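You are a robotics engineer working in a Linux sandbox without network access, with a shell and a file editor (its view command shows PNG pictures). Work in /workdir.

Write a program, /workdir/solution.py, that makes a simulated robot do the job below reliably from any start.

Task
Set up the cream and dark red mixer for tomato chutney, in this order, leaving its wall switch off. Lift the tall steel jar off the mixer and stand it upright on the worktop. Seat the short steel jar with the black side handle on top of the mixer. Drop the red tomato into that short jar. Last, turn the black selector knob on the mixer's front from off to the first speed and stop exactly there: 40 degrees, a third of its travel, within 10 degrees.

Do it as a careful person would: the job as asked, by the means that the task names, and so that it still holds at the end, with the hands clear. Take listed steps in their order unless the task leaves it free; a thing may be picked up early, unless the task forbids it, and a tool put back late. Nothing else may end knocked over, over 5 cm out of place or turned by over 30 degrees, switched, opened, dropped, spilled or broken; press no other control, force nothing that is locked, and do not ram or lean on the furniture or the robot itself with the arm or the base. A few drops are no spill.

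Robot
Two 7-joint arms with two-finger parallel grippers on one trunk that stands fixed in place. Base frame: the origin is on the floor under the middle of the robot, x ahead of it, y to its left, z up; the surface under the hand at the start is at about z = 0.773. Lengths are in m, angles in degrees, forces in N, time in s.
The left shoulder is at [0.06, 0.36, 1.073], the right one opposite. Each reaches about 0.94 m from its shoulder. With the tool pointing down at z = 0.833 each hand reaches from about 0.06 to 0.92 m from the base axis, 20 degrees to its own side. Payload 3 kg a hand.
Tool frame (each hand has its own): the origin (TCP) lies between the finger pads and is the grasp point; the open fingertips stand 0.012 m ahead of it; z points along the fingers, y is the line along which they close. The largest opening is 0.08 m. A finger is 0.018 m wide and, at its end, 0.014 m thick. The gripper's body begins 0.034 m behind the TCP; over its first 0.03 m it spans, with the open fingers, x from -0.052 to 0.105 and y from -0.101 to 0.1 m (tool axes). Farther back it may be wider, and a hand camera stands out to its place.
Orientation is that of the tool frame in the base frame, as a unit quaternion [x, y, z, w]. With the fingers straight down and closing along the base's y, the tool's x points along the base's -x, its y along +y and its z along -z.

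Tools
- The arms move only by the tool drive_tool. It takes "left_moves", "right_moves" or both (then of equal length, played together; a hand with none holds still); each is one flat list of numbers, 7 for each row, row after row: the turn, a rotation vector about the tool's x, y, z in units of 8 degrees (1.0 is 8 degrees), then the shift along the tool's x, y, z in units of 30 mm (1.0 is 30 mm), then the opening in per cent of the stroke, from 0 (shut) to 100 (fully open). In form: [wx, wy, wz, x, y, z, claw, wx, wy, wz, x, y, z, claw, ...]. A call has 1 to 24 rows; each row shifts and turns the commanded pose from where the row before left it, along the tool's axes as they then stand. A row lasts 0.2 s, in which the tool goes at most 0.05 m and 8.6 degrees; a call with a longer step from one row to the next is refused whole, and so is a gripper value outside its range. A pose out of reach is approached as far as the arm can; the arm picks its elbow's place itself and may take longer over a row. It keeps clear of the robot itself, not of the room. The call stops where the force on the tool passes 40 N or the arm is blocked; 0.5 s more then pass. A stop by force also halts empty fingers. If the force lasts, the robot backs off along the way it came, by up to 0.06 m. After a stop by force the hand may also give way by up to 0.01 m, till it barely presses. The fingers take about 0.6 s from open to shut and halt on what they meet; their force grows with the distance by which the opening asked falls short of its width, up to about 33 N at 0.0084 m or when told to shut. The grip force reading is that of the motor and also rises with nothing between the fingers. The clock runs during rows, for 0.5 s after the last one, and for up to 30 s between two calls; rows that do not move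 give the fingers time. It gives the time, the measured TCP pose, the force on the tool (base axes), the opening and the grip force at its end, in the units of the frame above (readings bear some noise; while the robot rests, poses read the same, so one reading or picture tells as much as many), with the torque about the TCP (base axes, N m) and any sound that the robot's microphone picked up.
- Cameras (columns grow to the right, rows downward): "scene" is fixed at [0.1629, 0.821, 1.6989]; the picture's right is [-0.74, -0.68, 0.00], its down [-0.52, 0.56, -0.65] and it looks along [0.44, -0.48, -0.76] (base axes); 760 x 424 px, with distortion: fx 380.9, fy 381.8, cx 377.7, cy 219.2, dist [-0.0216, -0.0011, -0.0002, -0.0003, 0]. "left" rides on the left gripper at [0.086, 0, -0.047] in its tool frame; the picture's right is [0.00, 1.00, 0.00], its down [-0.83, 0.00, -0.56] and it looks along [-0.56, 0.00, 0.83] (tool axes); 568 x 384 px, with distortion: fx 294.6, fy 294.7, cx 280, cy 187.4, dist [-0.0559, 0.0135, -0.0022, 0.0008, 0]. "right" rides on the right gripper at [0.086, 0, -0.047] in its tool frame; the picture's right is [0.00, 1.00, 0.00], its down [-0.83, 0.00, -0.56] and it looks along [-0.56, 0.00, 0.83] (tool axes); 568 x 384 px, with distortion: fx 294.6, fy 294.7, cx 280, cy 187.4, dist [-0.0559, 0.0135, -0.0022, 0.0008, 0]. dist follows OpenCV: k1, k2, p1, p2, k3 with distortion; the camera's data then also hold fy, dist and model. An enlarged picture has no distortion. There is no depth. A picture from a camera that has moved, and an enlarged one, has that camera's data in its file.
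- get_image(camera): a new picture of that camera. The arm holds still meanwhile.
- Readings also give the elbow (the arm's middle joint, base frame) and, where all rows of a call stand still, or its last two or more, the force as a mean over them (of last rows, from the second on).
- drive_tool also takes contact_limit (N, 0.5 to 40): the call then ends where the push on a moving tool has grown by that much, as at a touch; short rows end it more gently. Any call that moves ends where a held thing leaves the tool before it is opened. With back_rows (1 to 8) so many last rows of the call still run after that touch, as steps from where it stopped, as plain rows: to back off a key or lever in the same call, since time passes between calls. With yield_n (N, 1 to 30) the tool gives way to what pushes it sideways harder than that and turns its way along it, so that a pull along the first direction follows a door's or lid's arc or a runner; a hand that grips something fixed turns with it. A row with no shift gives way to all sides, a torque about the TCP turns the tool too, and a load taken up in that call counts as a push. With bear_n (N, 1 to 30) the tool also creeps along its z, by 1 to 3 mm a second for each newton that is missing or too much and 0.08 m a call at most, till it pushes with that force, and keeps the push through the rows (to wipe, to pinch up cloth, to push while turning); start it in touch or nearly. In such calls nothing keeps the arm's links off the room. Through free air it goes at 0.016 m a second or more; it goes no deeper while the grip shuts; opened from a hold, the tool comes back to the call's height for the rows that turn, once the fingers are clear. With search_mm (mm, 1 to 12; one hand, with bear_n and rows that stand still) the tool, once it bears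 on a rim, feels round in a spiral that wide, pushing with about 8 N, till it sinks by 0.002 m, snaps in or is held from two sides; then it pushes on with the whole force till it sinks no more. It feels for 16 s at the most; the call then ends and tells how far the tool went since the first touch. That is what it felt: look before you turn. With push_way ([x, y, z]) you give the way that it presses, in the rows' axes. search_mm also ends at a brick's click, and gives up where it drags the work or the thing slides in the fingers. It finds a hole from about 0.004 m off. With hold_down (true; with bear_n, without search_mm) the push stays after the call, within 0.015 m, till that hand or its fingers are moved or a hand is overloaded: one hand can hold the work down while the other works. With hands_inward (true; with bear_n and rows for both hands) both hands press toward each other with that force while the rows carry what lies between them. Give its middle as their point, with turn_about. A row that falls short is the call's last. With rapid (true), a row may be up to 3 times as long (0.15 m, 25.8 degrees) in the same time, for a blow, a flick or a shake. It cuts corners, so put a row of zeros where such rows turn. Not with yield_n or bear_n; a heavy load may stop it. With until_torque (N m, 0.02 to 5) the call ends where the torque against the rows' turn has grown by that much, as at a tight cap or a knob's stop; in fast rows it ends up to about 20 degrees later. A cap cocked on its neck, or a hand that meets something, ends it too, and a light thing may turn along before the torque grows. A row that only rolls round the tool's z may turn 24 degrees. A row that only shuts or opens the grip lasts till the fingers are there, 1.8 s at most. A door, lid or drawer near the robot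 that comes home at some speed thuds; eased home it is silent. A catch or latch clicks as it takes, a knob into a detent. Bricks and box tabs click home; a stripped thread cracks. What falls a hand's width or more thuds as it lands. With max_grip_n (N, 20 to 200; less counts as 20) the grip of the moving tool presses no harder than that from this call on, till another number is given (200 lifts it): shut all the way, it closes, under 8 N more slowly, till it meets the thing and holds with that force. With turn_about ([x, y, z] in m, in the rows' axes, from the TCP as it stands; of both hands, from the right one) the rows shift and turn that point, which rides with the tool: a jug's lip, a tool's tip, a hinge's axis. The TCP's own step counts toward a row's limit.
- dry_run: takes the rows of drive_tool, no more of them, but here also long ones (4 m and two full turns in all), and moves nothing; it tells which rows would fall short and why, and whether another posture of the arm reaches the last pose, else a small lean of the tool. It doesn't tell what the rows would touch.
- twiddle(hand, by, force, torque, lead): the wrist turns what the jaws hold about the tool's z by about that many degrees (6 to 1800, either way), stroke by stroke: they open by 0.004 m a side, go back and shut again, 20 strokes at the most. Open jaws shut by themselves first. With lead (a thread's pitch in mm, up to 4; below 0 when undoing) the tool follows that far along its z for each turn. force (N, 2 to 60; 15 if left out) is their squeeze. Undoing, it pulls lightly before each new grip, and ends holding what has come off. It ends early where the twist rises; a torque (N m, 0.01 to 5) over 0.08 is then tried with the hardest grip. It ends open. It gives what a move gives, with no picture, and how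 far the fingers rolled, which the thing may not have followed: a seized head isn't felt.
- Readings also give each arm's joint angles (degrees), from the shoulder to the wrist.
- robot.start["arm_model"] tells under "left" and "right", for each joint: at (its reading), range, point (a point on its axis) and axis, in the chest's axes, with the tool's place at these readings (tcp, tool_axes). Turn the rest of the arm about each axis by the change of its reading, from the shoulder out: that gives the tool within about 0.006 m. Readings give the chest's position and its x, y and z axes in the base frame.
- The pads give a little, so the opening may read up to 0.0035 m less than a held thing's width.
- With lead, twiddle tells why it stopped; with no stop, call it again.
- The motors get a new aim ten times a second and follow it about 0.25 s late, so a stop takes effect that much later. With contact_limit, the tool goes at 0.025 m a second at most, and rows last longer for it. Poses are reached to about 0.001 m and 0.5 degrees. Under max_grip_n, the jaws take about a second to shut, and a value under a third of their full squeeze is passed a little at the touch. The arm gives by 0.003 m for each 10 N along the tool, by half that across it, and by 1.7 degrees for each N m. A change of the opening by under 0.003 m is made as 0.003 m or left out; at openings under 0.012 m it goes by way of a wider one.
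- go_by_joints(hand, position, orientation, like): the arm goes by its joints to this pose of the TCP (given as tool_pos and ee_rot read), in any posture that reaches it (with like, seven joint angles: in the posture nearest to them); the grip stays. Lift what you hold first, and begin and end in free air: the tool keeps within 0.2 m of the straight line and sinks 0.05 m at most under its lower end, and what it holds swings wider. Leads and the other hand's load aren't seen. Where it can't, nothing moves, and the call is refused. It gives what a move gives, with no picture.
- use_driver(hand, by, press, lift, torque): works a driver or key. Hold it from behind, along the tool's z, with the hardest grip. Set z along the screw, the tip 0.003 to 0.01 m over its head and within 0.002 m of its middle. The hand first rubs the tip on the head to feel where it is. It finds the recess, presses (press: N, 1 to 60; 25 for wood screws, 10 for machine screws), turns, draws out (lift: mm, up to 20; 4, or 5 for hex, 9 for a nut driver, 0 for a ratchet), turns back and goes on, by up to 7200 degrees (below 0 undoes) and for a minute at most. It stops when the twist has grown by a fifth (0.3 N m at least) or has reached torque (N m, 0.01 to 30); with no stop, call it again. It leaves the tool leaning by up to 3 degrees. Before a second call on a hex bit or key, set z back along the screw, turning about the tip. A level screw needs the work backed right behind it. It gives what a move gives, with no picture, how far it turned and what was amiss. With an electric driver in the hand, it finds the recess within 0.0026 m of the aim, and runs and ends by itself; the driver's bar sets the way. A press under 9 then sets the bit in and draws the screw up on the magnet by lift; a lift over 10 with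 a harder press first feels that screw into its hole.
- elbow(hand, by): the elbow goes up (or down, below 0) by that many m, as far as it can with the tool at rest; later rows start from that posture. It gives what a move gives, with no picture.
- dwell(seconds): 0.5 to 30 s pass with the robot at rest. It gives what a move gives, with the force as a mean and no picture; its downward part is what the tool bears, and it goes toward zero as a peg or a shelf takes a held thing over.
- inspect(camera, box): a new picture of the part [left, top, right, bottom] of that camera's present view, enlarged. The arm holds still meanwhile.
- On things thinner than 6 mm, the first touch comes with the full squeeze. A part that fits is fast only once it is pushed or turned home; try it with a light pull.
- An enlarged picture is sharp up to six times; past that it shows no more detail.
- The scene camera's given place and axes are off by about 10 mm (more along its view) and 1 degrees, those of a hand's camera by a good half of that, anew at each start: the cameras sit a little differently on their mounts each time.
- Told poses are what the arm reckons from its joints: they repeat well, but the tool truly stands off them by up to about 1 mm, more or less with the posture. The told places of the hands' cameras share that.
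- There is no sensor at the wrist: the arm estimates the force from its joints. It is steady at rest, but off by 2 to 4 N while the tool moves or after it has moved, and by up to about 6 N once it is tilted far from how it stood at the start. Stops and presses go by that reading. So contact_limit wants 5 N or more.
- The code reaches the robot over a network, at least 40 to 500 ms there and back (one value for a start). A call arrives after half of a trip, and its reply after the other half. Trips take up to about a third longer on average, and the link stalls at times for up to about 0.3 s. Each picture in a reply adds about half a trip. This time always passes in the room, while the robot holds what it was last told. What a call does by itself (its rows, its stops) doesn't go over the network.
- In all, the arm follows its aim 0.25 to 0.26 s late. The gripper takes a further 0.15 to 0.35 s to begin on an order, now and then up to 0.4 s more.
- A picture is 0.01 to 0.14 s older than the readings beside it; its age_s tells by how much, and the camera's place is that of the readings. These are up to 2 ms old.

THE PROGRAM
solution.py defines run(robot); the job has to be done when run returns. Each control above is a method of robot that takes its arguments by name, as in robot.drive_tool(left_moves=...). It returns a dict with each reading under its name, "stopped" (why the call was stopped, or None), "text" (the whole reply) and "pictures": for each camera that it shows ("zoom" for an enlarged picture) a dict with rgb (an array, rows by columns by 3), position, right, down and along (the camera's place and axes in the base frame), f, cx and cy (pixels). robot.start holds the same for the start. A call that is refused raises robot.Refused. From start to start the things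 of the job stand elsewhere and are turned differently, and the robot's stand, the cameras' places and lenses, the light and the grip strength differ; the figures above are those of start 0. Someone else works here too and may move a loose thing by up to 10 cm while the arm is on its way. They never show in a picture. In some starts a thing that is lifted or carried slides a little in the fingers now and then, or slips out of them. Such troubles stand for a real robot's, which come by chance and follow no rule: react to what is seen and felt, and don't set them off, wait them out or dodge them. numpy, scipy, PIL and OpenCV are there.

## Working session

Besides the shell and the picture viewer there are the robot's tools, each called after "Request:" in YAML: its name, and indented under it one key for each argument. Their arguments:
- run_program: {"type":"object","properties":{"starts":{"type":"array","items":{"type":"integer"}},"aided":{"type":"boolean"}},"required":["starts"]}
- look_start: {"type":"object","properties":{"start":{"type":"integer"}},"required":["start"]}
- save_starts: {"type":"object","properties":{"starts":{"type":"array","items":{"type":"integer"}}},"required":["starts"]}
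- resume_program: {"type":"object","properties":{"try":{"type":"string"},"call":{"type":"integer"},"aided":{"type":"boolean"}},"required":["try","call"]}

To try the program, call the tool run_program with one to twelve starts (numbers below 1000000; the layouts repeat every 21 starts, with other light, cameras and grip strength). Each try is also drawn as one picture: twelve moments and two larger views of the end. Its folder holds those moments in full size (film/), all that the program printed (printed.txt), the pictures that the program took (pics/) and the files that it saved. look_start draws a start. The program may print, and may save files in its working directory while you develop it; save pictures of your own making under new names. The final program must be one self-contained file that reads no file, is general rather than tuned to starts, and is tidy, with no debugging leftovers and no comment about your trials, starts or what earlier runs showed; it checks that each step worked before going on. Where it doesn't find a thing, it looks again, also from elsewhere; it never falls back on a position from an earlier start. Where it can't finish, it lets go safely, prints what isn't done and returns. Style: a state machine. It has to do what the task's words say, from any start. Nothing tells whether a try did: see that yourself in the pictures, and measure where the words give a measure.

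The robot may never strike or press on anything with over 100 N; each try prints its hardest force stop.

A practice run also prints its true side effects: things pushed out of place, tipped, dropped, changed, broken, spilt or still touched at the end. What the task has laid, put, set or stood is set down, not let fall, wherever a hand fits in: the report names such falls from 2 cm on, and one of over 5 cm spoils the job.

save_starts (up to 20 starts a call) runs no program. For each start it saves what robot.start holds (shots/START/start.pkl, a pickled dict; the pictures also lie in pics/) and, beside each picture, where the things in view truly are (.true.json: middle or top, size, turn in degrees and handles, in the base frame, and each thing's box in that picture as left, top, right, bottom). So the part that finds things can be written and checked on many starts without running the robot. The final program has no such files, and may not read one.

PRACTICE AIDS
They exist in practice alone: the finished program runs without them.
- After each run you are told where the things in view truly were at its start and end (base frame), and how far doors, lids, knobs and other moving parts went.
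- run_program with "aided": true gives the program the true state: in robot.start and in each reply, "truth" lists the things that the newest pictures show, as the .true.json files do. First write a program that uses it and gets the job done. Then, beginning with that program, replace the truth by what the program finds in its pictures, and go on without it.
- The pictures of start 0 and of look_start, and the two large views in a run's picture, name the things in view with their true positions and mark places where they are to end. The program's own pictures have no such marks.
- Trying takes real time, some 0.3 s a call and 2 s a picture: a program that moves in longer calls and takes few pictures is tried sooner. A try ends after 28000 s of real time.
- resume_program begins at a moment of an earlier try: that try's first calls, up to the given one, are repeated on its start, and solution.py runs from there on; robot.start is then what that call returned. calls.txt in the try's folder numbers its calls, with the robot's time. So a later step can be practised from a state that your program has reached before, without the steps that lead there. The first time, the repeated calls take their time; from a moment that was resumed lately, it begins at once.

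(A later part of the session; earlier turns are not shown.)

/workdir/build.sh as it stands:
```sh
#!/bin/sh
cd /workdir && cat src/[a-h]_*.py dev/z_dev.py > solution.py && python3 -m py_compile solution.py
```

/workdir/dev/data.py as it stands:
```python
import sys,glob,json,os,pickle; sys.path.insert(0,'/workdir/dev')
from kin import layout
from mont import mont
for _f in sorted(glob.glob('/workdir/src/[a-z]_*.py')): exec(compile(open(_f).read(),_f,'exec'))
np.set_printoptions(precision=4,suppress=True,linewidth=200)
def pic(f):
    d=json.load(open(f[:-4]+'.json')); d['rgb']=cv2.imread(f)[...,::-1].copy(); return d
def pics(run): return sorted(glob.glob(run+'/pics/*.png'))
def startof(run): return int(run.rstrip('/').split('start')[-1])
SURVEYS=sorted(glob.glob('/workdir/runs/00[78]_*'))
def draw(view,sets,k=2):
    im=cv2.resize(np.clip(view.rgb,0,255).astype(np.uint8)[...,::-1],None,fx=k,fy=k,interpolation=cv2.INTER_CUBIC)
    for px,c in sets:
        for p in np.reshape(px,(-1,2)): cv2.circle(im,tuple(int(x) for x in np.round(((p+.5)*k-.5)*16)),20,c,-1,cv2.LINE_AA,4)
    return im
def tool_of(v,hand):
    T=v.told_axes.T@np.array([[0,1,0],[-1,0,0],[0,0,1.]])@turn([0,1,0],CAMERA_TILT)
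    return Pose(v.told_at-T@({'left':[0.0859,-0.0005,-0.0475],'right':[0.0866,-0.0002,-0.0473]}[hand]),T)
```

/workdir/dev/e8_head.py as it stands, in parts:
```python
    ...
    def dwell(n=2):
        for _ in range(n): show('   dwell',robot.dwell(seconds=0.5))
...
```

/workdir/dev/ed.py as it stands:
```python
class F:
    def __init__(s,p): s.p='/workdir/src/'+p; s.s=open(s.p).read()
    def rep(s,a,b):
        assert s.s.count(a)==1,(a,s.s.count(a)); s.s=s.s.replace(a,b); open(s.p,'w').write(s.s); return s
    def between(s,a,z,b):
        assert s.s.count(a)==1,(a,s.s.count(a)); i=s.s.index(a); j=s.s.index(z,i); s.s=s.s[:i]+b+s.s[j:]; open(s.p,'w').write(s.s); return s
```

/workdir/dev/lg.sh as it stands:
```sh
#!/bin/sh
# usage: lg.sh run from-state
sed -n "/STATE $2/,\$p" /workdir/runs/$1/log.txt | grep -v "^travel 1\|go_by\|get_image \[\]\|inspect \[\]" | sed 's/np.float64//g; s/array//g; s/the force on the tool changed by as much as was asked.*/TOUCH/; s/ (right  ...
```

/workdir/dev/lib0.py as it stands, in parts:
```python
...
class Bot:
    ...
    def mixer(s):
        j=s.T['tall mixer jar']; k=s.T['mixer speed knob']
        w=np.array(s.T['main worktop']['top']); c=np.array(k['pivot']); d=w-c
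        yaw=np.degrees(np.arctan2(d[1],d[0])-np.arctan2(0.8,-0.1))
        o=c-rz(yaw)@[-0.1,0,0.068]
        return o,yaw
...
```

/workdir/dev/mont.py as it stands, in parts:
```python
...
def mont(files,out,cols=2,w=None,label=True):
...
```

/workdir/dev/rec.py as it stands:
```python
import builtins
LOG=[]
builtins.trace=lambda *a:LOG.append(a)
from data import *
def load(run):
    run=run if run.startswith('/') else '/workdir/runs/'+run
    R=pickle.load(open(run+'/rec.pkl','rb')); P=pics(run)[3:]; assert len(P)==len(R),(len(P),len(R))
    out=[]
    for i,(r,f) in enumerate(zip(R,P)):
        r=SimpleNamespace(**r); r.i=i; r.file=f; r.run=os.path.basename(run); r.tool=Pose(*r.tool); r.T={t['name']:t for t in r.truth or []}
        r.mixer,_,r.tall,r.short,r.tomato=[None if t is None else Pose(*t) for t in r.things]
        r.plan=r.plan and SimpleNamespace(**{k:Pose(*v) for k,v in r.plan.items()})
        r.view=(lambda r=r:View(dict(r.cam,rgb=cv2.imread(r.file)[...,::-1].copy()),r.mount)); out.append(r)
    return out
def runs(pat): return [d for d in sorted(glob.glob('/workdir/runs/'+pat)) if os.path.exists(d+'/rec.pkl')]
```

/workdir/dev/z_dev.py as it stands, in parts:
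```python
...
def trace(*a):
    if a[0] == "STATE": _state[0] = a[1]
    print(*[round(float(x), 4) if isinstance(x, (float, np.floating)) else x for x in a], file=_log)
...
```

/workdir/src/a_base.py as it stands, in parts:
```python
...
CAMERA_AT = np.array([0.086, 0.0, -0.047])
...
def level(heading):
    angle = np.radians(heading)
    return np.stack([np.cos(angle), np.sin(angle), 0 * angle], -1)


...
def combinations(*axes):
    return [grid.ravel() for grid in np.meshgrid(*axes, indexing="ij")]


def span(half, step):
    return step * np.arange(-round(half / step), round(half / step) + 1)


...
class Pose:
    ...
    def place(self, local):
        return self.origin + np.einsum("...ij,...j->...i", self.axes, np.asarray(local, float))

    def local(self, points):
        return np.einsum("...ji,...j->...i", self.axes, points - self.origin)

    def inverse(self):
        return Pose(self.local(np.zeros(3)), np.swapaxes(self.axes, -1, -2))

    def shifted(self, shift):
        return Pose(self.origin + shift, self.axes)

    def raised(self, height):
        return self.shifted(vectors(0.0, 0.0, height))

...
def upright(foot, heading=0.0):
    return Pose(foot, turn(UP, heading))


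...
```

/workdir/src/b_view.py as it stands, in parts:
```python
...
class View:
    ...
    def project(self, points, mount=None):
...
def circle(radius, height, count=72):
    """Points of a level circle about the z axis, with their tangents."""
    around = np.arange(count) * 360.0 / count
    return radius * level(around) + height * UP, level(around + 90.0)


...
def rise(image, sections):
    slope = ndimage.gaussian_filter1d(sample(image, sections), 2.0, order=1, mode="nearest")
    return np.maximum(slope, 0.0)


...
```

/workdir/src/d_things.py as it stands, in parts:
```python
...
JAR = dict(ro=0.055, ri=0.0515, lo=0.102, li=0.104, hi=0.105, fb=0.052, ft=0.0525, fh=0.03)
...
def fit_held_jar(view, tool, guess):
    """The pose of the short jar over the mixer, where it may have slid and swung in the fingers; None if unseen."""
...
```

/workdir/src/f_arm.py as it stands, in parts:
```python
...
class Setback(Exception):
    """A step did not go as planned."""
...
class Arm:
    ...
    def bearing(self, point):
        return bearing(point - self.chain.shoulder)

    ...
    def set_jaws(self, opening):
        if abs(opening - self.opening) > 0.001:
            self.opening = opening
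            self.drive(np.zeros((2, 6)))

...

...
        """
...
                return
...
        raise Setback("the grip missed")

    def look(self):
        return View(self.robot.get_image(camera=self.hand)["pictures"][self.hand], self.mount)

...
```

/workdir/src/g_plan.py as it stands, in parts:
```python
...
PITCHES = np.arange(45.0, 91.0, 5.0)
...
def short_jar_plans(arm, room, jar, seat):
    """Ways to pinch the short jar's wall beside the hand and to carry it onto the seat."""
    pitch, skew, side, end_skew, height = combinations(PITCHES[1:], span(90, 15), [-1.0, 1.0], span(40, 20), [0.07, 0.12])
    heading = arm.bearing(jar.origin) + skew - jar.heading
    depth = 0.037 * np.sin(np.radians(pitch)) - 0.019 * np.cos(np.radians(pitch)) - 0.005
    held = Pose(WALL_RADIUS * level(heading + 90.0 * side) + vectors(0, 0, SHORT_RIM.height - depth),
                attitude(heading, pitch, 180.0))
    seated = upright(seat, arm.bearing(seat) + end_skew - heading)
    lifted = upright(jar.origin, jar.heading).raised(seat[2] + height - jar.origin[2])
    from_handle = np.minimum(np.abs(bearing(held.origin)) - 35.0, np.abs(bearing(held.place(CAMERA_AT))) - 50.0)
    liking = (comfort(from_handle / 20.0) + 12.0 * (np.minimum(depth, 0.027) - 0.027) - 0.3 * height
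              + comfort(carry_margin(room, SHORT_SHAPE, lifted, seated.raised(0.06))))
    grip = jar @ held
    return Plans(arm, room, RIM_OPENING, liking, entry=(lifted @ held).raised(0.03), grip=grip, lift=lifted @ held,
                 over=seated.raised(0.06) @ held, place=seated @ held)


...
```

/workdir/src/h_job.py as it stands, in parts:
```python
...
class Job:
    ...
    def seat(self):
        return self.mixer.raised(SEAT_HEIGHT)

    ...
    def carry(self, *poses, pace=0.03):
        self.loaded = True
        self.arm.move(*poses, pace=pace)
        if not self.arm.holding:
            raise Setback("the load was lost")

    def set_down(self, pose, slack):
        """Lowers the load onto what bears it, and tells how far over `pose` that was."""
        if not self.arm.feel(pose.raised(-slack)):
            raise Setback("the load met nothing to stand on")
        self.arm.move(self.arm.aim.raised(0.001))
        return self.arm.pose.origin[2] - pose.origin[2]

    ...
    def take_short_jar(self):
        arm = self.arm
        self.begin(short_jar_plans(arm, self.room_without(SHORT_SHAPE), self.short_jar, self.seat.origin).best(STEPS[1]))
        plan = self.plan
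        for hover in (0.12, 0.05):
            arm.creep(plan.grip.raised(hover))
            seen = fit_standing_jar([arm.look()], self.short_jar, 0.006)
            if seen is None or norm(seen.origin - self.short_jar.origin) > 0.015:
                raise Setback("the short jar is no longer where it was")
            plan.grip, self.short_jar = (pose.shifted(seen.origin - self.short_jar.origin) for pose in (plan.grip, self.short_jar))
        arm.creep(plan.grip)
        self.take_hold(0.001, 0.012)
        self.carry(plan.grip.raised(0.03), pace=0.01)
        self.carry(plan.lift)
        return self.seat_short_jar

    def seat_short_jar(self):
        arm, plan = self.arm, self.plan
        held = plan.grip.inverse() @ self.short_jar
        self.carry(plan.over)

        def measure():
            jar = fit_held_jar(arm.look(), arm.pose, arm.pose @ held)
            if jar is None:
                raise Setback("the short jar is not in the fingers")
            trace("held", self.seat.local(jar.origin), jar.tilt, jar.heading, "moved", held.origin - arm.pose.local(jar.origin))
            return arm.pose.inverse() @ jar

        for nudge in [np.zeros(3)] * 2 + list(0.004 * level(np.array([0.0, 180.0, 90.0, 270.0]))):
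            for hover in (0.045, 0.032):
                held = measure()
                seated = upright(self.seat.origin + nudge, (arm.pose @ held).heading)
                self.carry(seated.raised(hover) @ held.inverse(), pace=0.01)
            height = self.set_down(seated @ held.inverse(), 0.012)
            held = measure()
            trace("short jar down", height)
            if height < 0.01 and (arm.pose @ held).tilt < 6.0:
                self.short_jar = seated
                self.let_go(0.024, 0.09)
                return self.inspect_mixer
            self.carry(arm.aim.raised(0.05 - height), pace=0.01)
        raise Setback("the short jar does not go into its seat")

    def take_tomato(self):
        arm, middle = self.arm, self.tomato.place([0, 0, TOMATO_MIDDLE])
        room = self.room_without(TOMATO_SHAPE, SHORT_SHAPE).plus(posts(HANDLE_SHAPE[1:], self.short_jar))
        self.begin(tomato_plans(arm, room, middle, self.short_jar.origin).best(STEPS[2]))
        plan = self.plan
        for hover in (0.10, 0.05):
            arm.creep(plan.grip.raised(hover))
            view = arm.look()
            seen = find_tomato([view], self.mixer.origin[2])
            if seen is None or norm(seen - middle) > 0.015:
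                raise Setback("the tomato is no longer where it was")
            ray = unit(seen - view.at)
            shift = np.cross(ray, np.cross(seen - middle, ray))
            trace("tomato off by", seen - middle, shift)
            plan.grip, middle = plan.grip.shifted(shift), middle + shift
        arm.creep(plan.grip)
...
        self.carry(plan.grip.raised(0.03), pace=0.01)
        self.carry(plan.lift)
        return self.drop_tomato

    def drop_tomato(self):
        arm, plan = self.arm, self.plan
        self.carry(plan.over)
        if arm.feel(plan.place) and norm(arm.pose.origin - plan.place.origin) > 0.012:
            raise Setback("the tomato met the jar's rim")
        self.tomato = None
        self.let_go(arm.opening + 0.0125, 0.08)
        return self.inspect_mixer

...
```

```bash
cd /workdir && cat runs/04[34]*/log.txt
```

```text
cap shut 46.4/16.4 41.8/16.8 40.9/17.0 40.9/17.1
full shut 34.5/24.3 30.7/25.6 30.4/30.2 29.0/27.1
contact 32 31.0/4.6
200 80 0.2/2 -1.3/27 -0.7/4 | -1.7/25! 0.0/10 0.6/2 | 1.3/5 -1.0/28! 1.0/4 | 1.2/7 1.2/6 1.4/8 | 1.9/10 1.9/10 1.9/10 |
200 72 0.2/0 0.2/0 0.5/0 | -2.0/24! 0.6/3 -2.0/24! | -1.0/27! 1.0/4 1.0/4 | 1.2/7 0.9/7 1.4/5 | 1.9/8 1.6/10 1.9/8 |
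200 44 -0.1/0 0.2/0 0.2/1 | -2.3/23! 0.3/2 -1.4/26 | 1.0/4 0.7/5 0.7/4 | 1.2/7 1.2/7 0.9/7 | 1.3/14 1.6/10 1.6/10 |
200 37 -0.1/1 0.2/1 0.2/1 | -2.3/24! 0.3/2 -1.7/25 | 1.0/4 1.0/4 0.7/6 | 1.2/7 1.2/7 0.9/8 | 1.6/10 1.6/10 1.6/10 |
20 80 0.2/0 0.2/1 -0.1/2 | -2.3/24! 0.3/2 -0.3/4! | 0.2/11 0.2/5 -1.3/26! | 0.6/10 1.2/5 0.9/7 | 1.6/11 1.6/9 1.6/10 |
20 72 0.2/1 -0.1/1 0.2/0 | -2.3/23! 0.6/2 -2.3/23 | 1.0/4 0.4/5 0.4/5 | 1.2/7 1.2/6 1.2/7 | 1.6/9 1.6/10 1.6/10 |
20 44 -0.1/1 0.2/0 0.2/1 | -2.3/24! 0.3/2 -2.3/24! | 0.2/12 -1.6/26! 0.2/12 | 1.2/6 0.6/10 0.9/13 | 1.6/11 1.6/10 1.6/11 |
20 37 0.5/0 0.5/0 0.5/0 | -2.3/23 0.3/3 -2.3/23 | 0.7/4 0.7/4 0.4/5 | 0.9/4! -1.2/27! -1.2/28! | 1.6/6 1.0/10 1.3/6 |
cap shut 50.0/18.3 46.9/17.1 46.5/17.2 46.2/16.7
full shut 35.7/35.2 32.5/31.4 32.5/31.1 32.5/30.6
contact 35 35.3/2.5
200 80 -2.1/28 0.7/1 0.3/2 | 0.7/4 1.0/3 1.0/4 | 1.3/7 1.7/5 1.7/6 | 1.9/8 1.9/9 1.9/9 | 2.6/10 2.6/11 2.6/11 |
200 72 0.3/2 -0.3/34 0.3/3 | 1.0/3 1.0/4 1.0/4 | 1.7/6 1.7/5 1.3/6 | 1.9/9 1.9/8 1.9/8 | 2.6/12 2.6/12 2.6/12 |
200 47 -2.5/27! 0.3/3 -2.5/28! | 0.7/5 1.0/4 1.0/4 | 1.7/6 1.7/5 1.3/6 | 1.9/10 1.9/8 1.9/8 | 2.6/10 2.6/11 2.6/11 |
200 40 0.3/3 0.7/2 -2.1/29 | 0.7/5 0.7/4 1.0/4 | 1.7/6 1.7/4 1.3/6 | 1.9/9 1.9/8 1.9/8 | 2.6/12 2.6/11 2.6/12 |
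20 80 -2.1/28 0.3/2 0.3/2 | 0.7/5 0.7/14 -1.5/32! | 1.3/8 1.7/6 1.3/7 | 1.6/10 1.9/7 1.9/8 | 2.6/10 2.6/11 2.6/10 |
20 72 1.7/0 0.7/2 1.7/0 | 1.0/5 1.0/5 1.0/5 | 1.3/7 1.7/5 1.3/7 | 1.9/10 1.9/9 1.9/8 | 2.6/10 2.6/11 2.6/10 |
20 47 1.4/0 0.7/2 0.7/2 | 0.7/5 1.0/3 -1.5/31! | 1.7/5 1.3/7 1.7/5 | 1.9/9 1.9/8 1.9/8 | 2.6/12 2.6/12 2.3/11 |
20 40 0.3/1 0.3/2 -2.8/26 | -1.8/31! 1.0/4 0.3/2! | 1.7/5 1.3/6 1.3/6 | 1.9/8 1.9/8 1.9/8 | 2.3/10 2.3/10 2.6/10 |
```

```bash
cd /workdir/dev && cat > /tmp/e.py <<'EOF'
from ed import F
F('h_job.py').between('        for opening in np.arange(0.0545','        self.carry(plan.grip.raised(0.03), pace=0.01)\n        self.carry(plan.lift)\n        return self.drop_tomato','''        arm.grip_softly(0.058, 0.040)
''').rep('arm.opening + 0.009','arm.opening + 0.0125')
F('f_arm.py').rep('''    def look(self):''','''    def grip_softly(self, widest, narrowest):
        """Feels for the width of a soft thing and holds it with about 9 N.

        Jaws that come to rest just inside a thing take it for rigid and press hard. So they close
        from open each time, and go from the first faint touch to the full depth in one step.
        """
        opening = widest
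        while opening > narrowest:
            self.set_jaws(opening + 0.014)
            self.set_jaws(opening)
            squeezes = [self.squeeze] + [self.robot.dwell(seconds=0.5)[self.hand + "_grip_force"] for _ in range(2)]
            squeeze = np.median(squeezes)
            trace("squeeze", opening, self.width, *squeezes)
            if squeeze > 4.5:
                return
            opening -= round((9.0 - squeeze) / 1500.0, 3) if squeeze > 0.45 else 0.001
        raise Setback("the grip missed")

    def look(self):''')
EOF
PYTHONPATH=. python /tmp/e.py; cd ..; ./build.sh; cat dev/sum.sh; dev/lg.sh 033_start11 take_short_jar 75 170 | sed 's/ q \[[^]]*\]\?//' | grep -v "^    off\|^  drive"
```

```text
#!/bin/sh
for d in /workdir/runs/$1; do echo "$(basename $d): $(grep '^plan' $d/log.txt | sed 's/np.float64//g; s/plan \([a-z]*\) [a-z ]* [0-9]* /\1 /' | awk '{printf "%s %.1f e%.0f m%.1f; ", $1,$2,$3,$4}') | $(grep '^squeeze' $d/log.txt | awk '$4>0.5{printf "%.1f>%.1f/%.1f ", 1000*$2,1000*$3,$4}') | $(grep 'jar down' $d/log.txt | awk '{printf "%s %.1f ", $1, 1000*$4}')"; done
STATE take_short_jar
plan seat the short jar on the mixer 2340 -0.1525 31.5826 2.474 [('grip', (70.0), (171.0)), ('place', (70.0), (-91.0))]
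  pic 24 get_image [('small mixer jar', [0.539, -0.416, 0.82], 129.0, 0, None, [0.767, 0.872])]
standing 0.7621 [-0.0015 -0.0001  0.0003  0.524   0.4813]
  pic 25 get_image [('small mixer jar', [0.539, -0.416, 0.82], 129.0, 0, None, [0.767, 0.872])]
standing 0.6576 [ 0.0005 -0.0009  0.0011  0.4106 -0.4355]
STATE seat_short_jar
  pic 26 get_image [('small mixer jar', [0.866, -0.39, 1.031], -136.0, 5, None, [0.97, 1.093])]
fit 1.2861 [0.7155] [0.5688]
held [0.0012 0.0071 0.059 ] 4.9148 -132.7031 moved [-0.0007  0.0073 -0.0013]
  pic 27 get_image [('small mixer jar', [0.865, -0.392, 1.019], -136.0, 1, None, [0.965, 1.073])]
fit 1.0024 [0.6903] [0.3074]
held [-0.0026 -0.0044  0.0491] 3.4921 -132.6515 moved [ 0.0006 -0.0059  0.0044]
  pic 28 get_image [('small mixer jar', [0.866, -0.389, 0.998], -136.0, 4, None, [0.939, 1.057])]
fit 1.0268 [0.7239] [0.2903]
held [0.0044 0.007  0.0238] 4.6283 -132.5892 moved [-0.0024  0.0071 -0.0064]
short jar down 0.0292
  pic 29 get_image [('small mixer jar', [0.866, -0.389, 1.018], -136.0, 4, None, [0.959, 1.077])]
fit 0.9714 [0.6935] [0.281]
held [-0.0002 -0.0003  0.0503] 0.5316 -132.7236 moved [ 0.002  -0.0077  0.0067]
  pic 30 get_image [('small mixer jar', [0.866, -0.39, 1.013], -136.0, 5, None, [0.954, 1.073])]
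fit 0.9771 [0.6878] [0.2971]
held [-0.0006 -0.0007  0.0456] 0.142 -132.6757 moved [-0.0005 -0.0004  0.0008]
  pic 31 get_image [('small mixer jar', [0.865, -0.389, 0.998], -136.0, 4, None, [0.939, 1.057])]
fit 1.0332 [0.7145] [0.335]
held [0.0036 0.0069 0.0244] 4.5247 -132.5464 moved [-0.0017  0.0074 -0.0064]
short jar down 0.0299
  pic 32 get_image [('small mixer jar', [0.866, -0.389, 1.017], -136.0, 4, None, [0.959, 1.076])]
fit 0.9604 [0.711] [0.2436]
held [-0.0021  0.005   0.0487] 2.4704 -132.7217 moved [ 0.0043 -0.0026  0.0064]
  pic 33 get_image [('small mixer jar', [0.871, -0.392, 1.014], -136.0, 4, None, [0.956, 1.073])]
fit 0.9977 [0.7226] [0.28]
held [0.0033 0.0007 0.0432] 0.3094 -132.6149 moved [ 0.0016  0.0001 -0.0018]
  pic 34 get_image [('small mixer jar', [0.872, -0.392, 1.0], -136.0, 4, None, [0.941, 1.058])]
fit 1.0673 [0.7063] [0.3939]
held [0.0146 0.0035 0.0228] 6.1948 -132.0568 moved [-0.0075  0.0047 -0.0088]
short jar down 0.0285
  pic 35 get_image [('small mixer jar', [0.872, -0.392, 1.021], -136.0, 4, None, [0.963, 1.079])]
fit 1.0025 [0.731] [0.2711]
held [ 0.0055 -0.002   0.051 ] 1.0411 -132.6432 moved [ 0.0057 -0.0067  0.0097]
  pic 36 get_image [('small mixer jar', [0.863, -0.391, 1.014], -136.0, 4, None, [0.956, 1.072])]
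fit 0.9992 [0.6836] [0.3113]
held [-0.0033 -0.0022  0.0457] 1.5645 -132.584 moved [-0.0013 -0.0025  0.0004]
```

```bash
cd /workdir; cat dev/t_held.py; grep -h "^held\|short jar down\|^fit\|SETBACK\|plan seat" runs/033_start11/log.txt | cut -c1-150 | head -70
```

```text
from rec import *
ims=[]; E=[]
for run in sum([runs(a) for a in sys.argv[1:]],[]):
    R=load(run); held=None
    for r in R:
        if r.state=='take_short_jar' and r.width<.01: held=r.plan.grip.inverse()@r.short; n=0
        if r.state!='seat_short_jar' or n>5: continue
        n+=1; v=r.view(); LOG.clear(); j=fit_held_jar(v,r.tool,r.tool@held); T=r.T.get('small mixer jar')
        print(r.run,r.i,'p%.0f'%(r.tool.tilt-90),np.hstack(LOG[-1][1:]).round(2),None if j is None else 'foot %s tilt %.1f grip %.4f'%((1000*r.mixer.local(j.origin)).round(1),j.tilt,j.local(r.tool.origin)[2]), '' if not(j and T) else 'err %s true tilt %d'%(((j.place([.0245,0,.0525])-T['centre'])*1000).round(1),T['tilt']))
        if j and n in (1,3): ims.append(draw(v,[(v.project(j.place(circle(*c)[0])),(0,0,255)) for c in ((JAR['fb'],0),(JAR['ft'],JAR['fh']),(JAR['ro'],.105),(JAR['ri'],.105))],1))
mont(ims[:9],'/tmp/m.jpg',3)
plan seat the short jar on the mixer 2340 -0.1525 31.5826 2.474 [('grip', np.float64(70.0), np.float64(171.0)), ('place', np.float64(70.0), np.float64
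fit 1.2861 [0.7155] [0.5688]
held [0.0012 0.0071 0.059 ] 4.9148 -132.7031 moved [-0.0007  0.0073 -0.0013]
fit 1.0024 [0.6903] [0.3074]
held [-0.0026 -0.0044  0.0491] 3.4921 -132.6515 moved [ 0.0006 -0.0059  0.0044]
fit 1.0268 [0.7239] [0.2903]
held [0.0044 0.007  0.0238] 4.6283 -132.5892 moved [-0.0024  0.0071 -0.0064]
short jar down 0.0292
fit 0.9714 [0.6935] [0.281]
held [-0.0002 -0.0003  0.0503] 0.5316 -132.7236 moved [ 0.002  -0.0077  0.0067]
fit 0.9771 [0.6878] [0.2971]
held [-0.0006 -0.0007  0.0456] 0.142 -132.6757 moved [-0.0005 -0.0004  0.0008]
fit 1.0332 [0.7145] [0.335]
held [0.0036 0.0069 0.0244] 4.5247 -132.5464 moved [-0.0017  0.0074 -0.0064]
short jar down 0.0299
fit 0.9604 [0.711] [0.2436]
held [-0.0021  0.005   0.0487] 2.4704 -132.7217 moved [ 0.0043 -0.0026  0.0064]
fit 0.9977 [0.7226] [0.28]
held [0.0033 0.0007 0.0432] 0.3094 -132.6149 moved [ 0.0016  0.0001 -0.0018]
fit 1.0673 [0.7063] [0.3939]
held [0.0146 0.0035 0.0228] 6.1948 -132.0568 moved [-0.0075  0.0047 -0.0088]
short jar down 0.0285
fit 1.0025 [0.731] [0.2711]
held [ 0.0055 -0.002   0.051 ] 1.0411 -132.6432 moved [ 0.0057 -0.0067  0.0097]
fit 0.9992 [0.6836] [0.3113]
held [-0.0033 -0.0022  0.0457] 1.5645 -132.584 moved [-0.0013 -0.0025  0.0004]
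fit 1.0973 [0.6226] [0.4765]
held [0.0036 0.0041 0.0257] 4.679 -132.447 moved [-0.0046  0.0047 -0.0077]
short jar down 0.0312
fit 1.0156 [0.6736] [0.2987]
held [-0.0051 -0.0008  0.0517] 0.9429 -132.6961 moved [ 0.0053 -0.0052  0.0088]
fit 0.9688 [0.7122] [0.2616]
held [-0.0014  0.0082  0.0431] 2.4578 -132.7889 moved [ 0.0021  0.0046 -0.001 ]
fit 0.9766 [0.7205] [0.3283]
held [0.0048 0.0127 0.0224] 5.765 -132.5006 moved [-0.0017  0.009  -0.0078]
short jar down 0.0295
fit 1.0077 [0.7062] [0.3104]
held [-0.002   0.0054  0.0486] 1.2532 -132.8083 moved [ 0.004  -0.0078  0.0077]
fit 0.9819 [0.7006] [0.2871]
held [ 0.     -0.0042  0.0447] 0.3918 -132.6657 moved [-0.0008 -0.0004 -0.0001]
fit 1.1056 [0.7017] [0.4506]
held [0.0053 0.0012 0.0217] 5.0245 -132.4811 moved [-0.0035  0.006  -0.0066]
short jar down 0.0266
SETBACK the short jar does not go into its seat
plan seat the short jar on the mixer 2340 -0.1524 31.5723 2.4931 [('grip', np.float64(70.0), np.float64(171.0)), ('place', np.float64(70.0), np.float6
SETBACK the short jar is no longer where it was
plan seat the short jar on the mixer 2340 -0.1662 29.3518 2.1068 [('grip', np.float64(70.0), np.float64(180.0)), ('place', np.float64(70.0), np.float6
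fit 1.2868 [0.6572] [0.6416]
held [-0.0006  0.0048  0.058 ] 3.4454 -145.1838 moved [ 0.0019  0.0056 -0.0016]
fit 0.9995 [0.6628] [0.3381]
held [-0.0033 -0.0008  0.0493] 2.6601 -145.0095 moved [ 0.0027 -0.0007  0.0051]
fit 0.9562 [0.6375] [0.3077]
held [0.007  0.0011 0.0232] 3.7689 -144.7681 moved [-0.0046  0.0023 -0.0057]
short jar down 0.0267
fit 1.011 [0.6612] [0.3559]
held [ 0.0007 -0.0003  0.0494] 0.1127 -145.0058 moved [ 0.0046 -0.0024  0.0055]
fit 0.9903 [0.66] [0.3336]
held [ 0.0019 -0.0007  0.0452] 0.2728 -145.0027 moved [-0.0011 -0.0002  0.0002]
fit 0.9077 [0.668] [0.2742]
held [0.0069 0.0017 0.0228] 3.9606 -144.7345 moved [-0.0039  0.0025 -0.0058]
short jar down 0.0266
fit 0.9433 [0.6209] [0.315]
held [ 0.0022 -0.0041  0.0477] 2.249 -144.9266 moved [ 0.0031 -0.0054  0.003 ]
fit 0.9251 [0.6434] [0.2734]
held [ 0.0039 -0.0006  0.0445] 0.3636 -144.8723 moved [ 0.0006  0.0006 -0.    ]
fit 1.0038 [0.6527] [0.3669]
held [0.0142 0.0042 0.0212] 5.9882 -144.644 moved [-0.0071  0.0055 -0.0077]
short jar down 0.0259
fit 0.9421 [0.6474] [0.2856]
held [ 0.0042 -0.0001  0.0505] 0.5865 -144.8975 moved [ 0.0069 -0.0053  0.0083]
```

```bash
cd /workdir/dev && python t_held.py 033_start11 033_start16 033_start14 | cut -c1-150; cp /tmp/m.jpg ../view/held1.jpg
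```

```text
Traceback (most recent call last):
  File "/workdir/dev/t_held.py", line 7, in <module>
    if r.state!='seat_short_jar' or n>5: continue
                                    ^
NameError: name 'n' is not defined. Did you mean: 'np'?
```

View /workdir/view/held1.jpg

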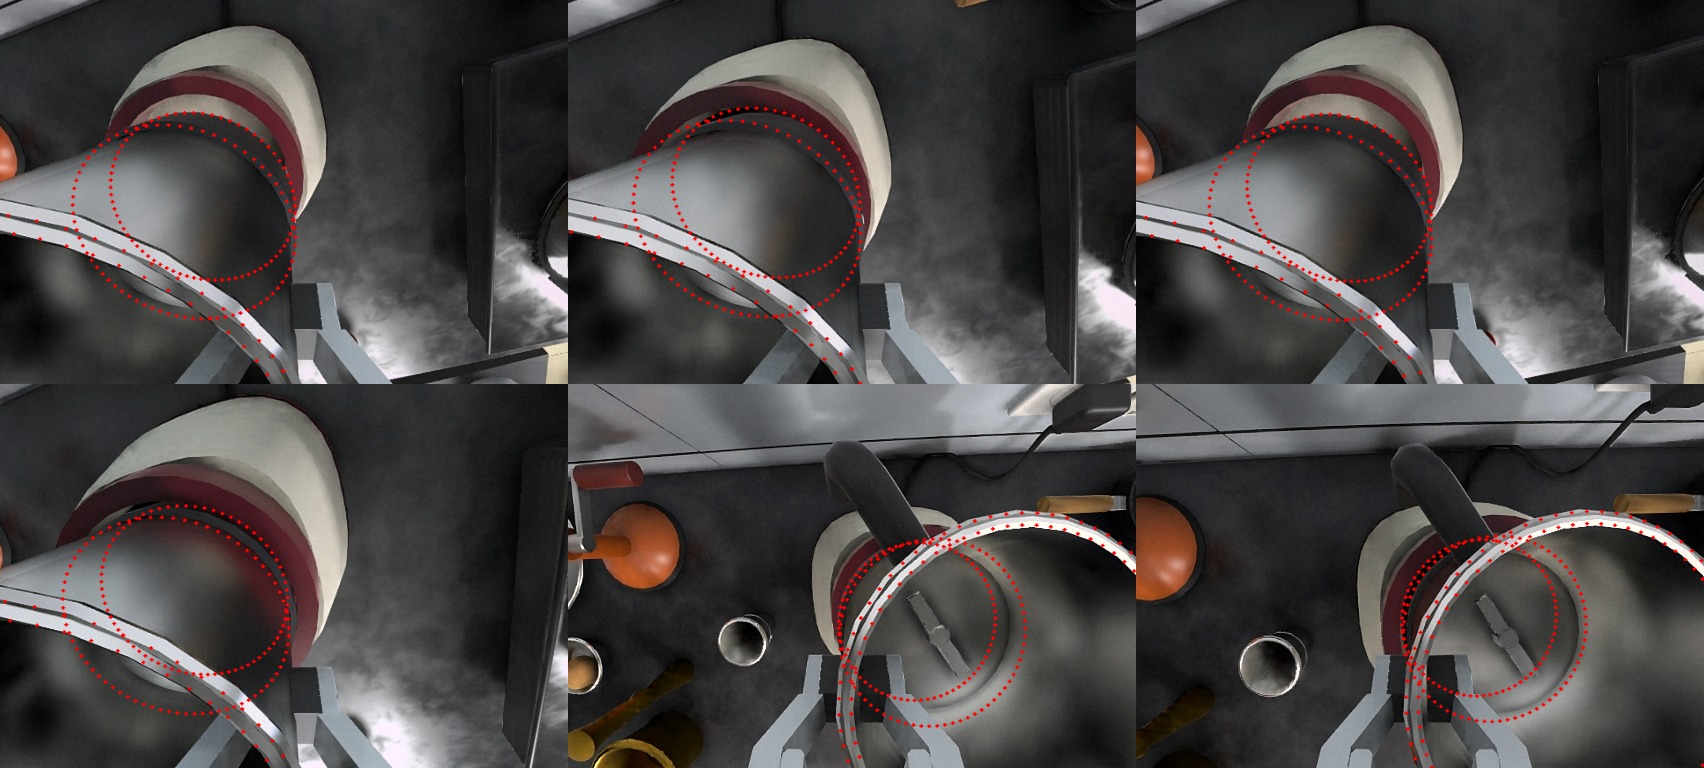

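```bash
cd /workdir/dev && cat > t_held.py <<'EOF'
from rec import *
ims=[]; E=[]
for run in sum([runs(a) for a in sys.argv[1:]],[]):
    R=load(run); n=0
    for r in R:
        if r.state!='seat_short_jar' or n>2: continue
        held=r.plan.grip.inverse()@r.short
        n+=1; v=r.view(); LOG.clear(); j=fit_held_jar(v,r.tool,r.tool@held); T=r.T.get('small mixer jar')
        print(r.run,r.i,'p%.0f'%(r.tool.tilt-90),np.hstack(LOG[-1][1:]).round(2),None if j is None else 'foot %s tilt %.1f grip %.4f'%((1000*r.mixer.local(j.origin)).round(1),j.tilt,j.local(r.tool.origin)[2]), '' if not(j and T) else 'err %s true tilt %d'%(((j.place([.0245,0,.0525])-T['centre'])*1000).round(1),T['tilt']))
        j=j or r.tool@held
        ims.append(draw(v,[(v.project(j.place(circle(*c)[0])),(0,255,0)) for c in ((JAR['fb'],0),(JAR['ro'],.105),(JAR['ri'],.105))],1))
mont(ims[:9],'/workdir/view/held.jpg',3)
EOF
python t_held.py 033_start11 033_start16 033_start14 | cut -c1-150
```

```text
033_start11 26 p70 [1.29 0.72 0.57] foot [  1.2   7.1 219. ] tilt 4.9 grip 0.0789 err [ 2.  -1.4  5.6] true tilt 5
033_start11 27 p70 [1.  0.7 0.3] foot [ -2.6  -4.3 208.9] tilt 3.4 grip 0.0775 err [ 1.7 -3.8 10.7] true tilt 1
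033_start11 28 p69 [1.   0.73 0.3 ] foot [  4.1   7.1 183.9] tilt 4.6 grip 0.0796 err [ 3.5 -1.4  3.2] true tilt 4
033_start16 26 p75 [1.07 0.68 0.39] foot [  2.5  -7.4 217.9] tilt 2.7 grip 0.0812 err [ 2.  -0.7  2.8] true tilt 4
033_start16 27 p76 [1.26 0.7  0.57] foot [  3.1  -5.8 203.2] tilt 3.7 grip 0.0825 err [ 4.4 -3.4 -0.6] true tilt 2
033_start16 28 p79 [1.48 0.7  0.81] foot [  1.1  -3.3 177.2] tilt 1.5 grip 0.0829 err [ 4.9 -5.8 -2.3] true tilt 5
033_start14 26 p90 [0.88 0.24 0.64] foot [ -4.   -4.6 209.5] tilt 3.9 grip 0.0796 err [-2.2  2.6 -6.9] true tilt 4
033_start14 27 p86 [0.83 0.18 0.66] foot [  0.5   0.9 200.7] tilt 3.8 grip 0.0840 err [-4.4  4.7 -9.6] true tilt 2
033_start14 28 p84 [0.62 0.25 0.39] foot [ -0.9  -4.2 180.2] tilt 5.2 grip 0.0780 err [-2.1  1.5 -5.9] true tilt 5
```

View /workdir/view/held.jpg

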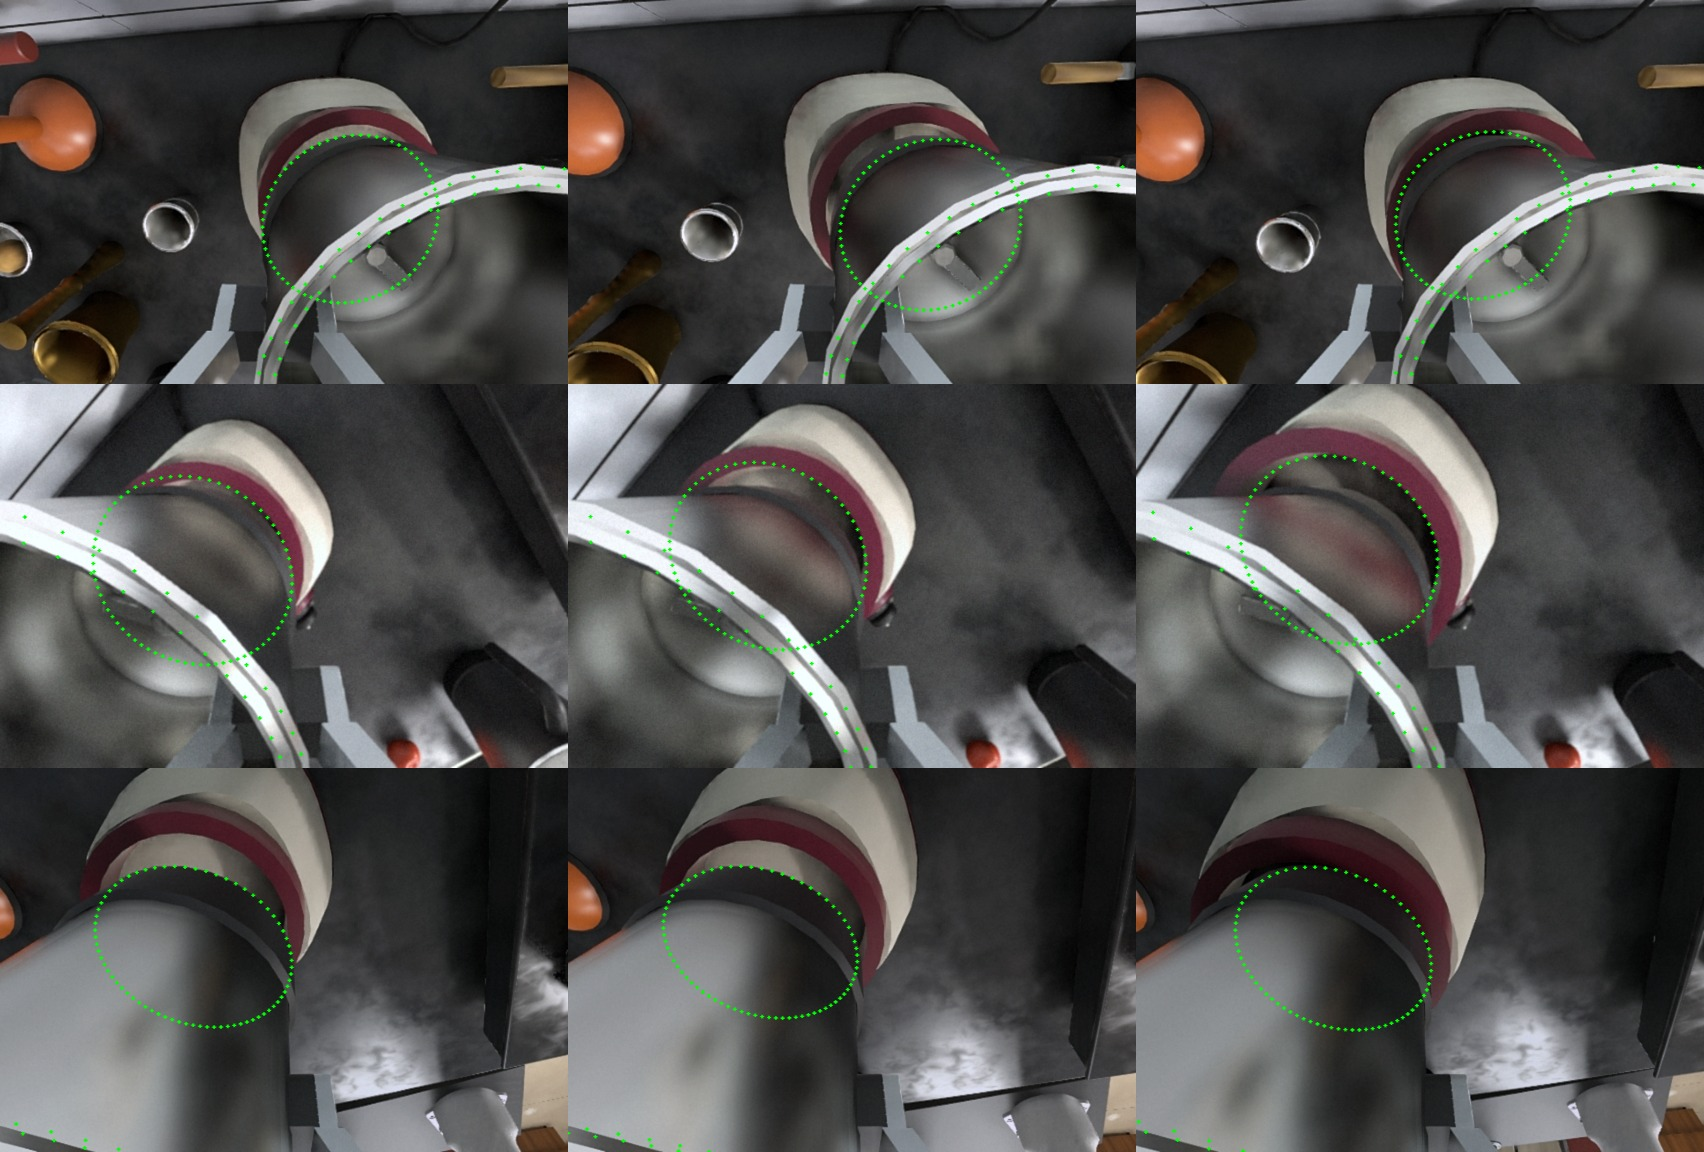

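```bash
cd /workdir/dev && cat > /tmp/e.py <<'EOF'
from ed import F
F('g_plan.py').rep('combinations(PITCHES[1:], span(90, 15)','combinations(PITCHES[1:-2], span(90, 15)').rep('''    grip = jar @ held
''','''    # Over the seat the jar waits a little aside, so that its black foot shows against the mixer.
    grip, aside = jar @ held, 0.025 * level(bearing(held.place(CAMERA_AT)))
''').rep('over=seated.raised(0.06) @ held, place','over=seated.raised(0.06) @ held.shifted(aside), place')
F('h_job.py').between('        held = plan.grip.inverse() @ self.short_jar\n','        def measure','''        held = plan.grip.inverse() @ self.short_jar
        waiting = (plan.over @ held).origin
        self.carry(plan.over)

''').between('            for hover in (0.045, 0.032):','            height = self.set_down(seated','''            for _ in range(2):
                held = measure()
                self.carry(upright(waiting, (arm.pose @ held).heading) @ held.inverse(), pace=0.01)
            seated = upright(self.seat.origin + nudge, (arm.pose @ held).heading)
            self.carry(seated.raised(0.036) @ held.inverse(), pace=0.01)
''').rep('''            self.carry(arm.aim.raised(0.05 - height), pace=0.01)
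''','''            rise = arm.aim.raised(0.06 - height)
            self.carry(rise, rise.shifted((waiting - seated.origin) * [1, 1, 0]), pace=0.01)
''').rep('.tilt < 6.0:','.tilt < 7.0:')
EOF
PYTHONPATH=. python /tmp/e.py; cd ..; ./build.sh
```

```text
(no output)
```

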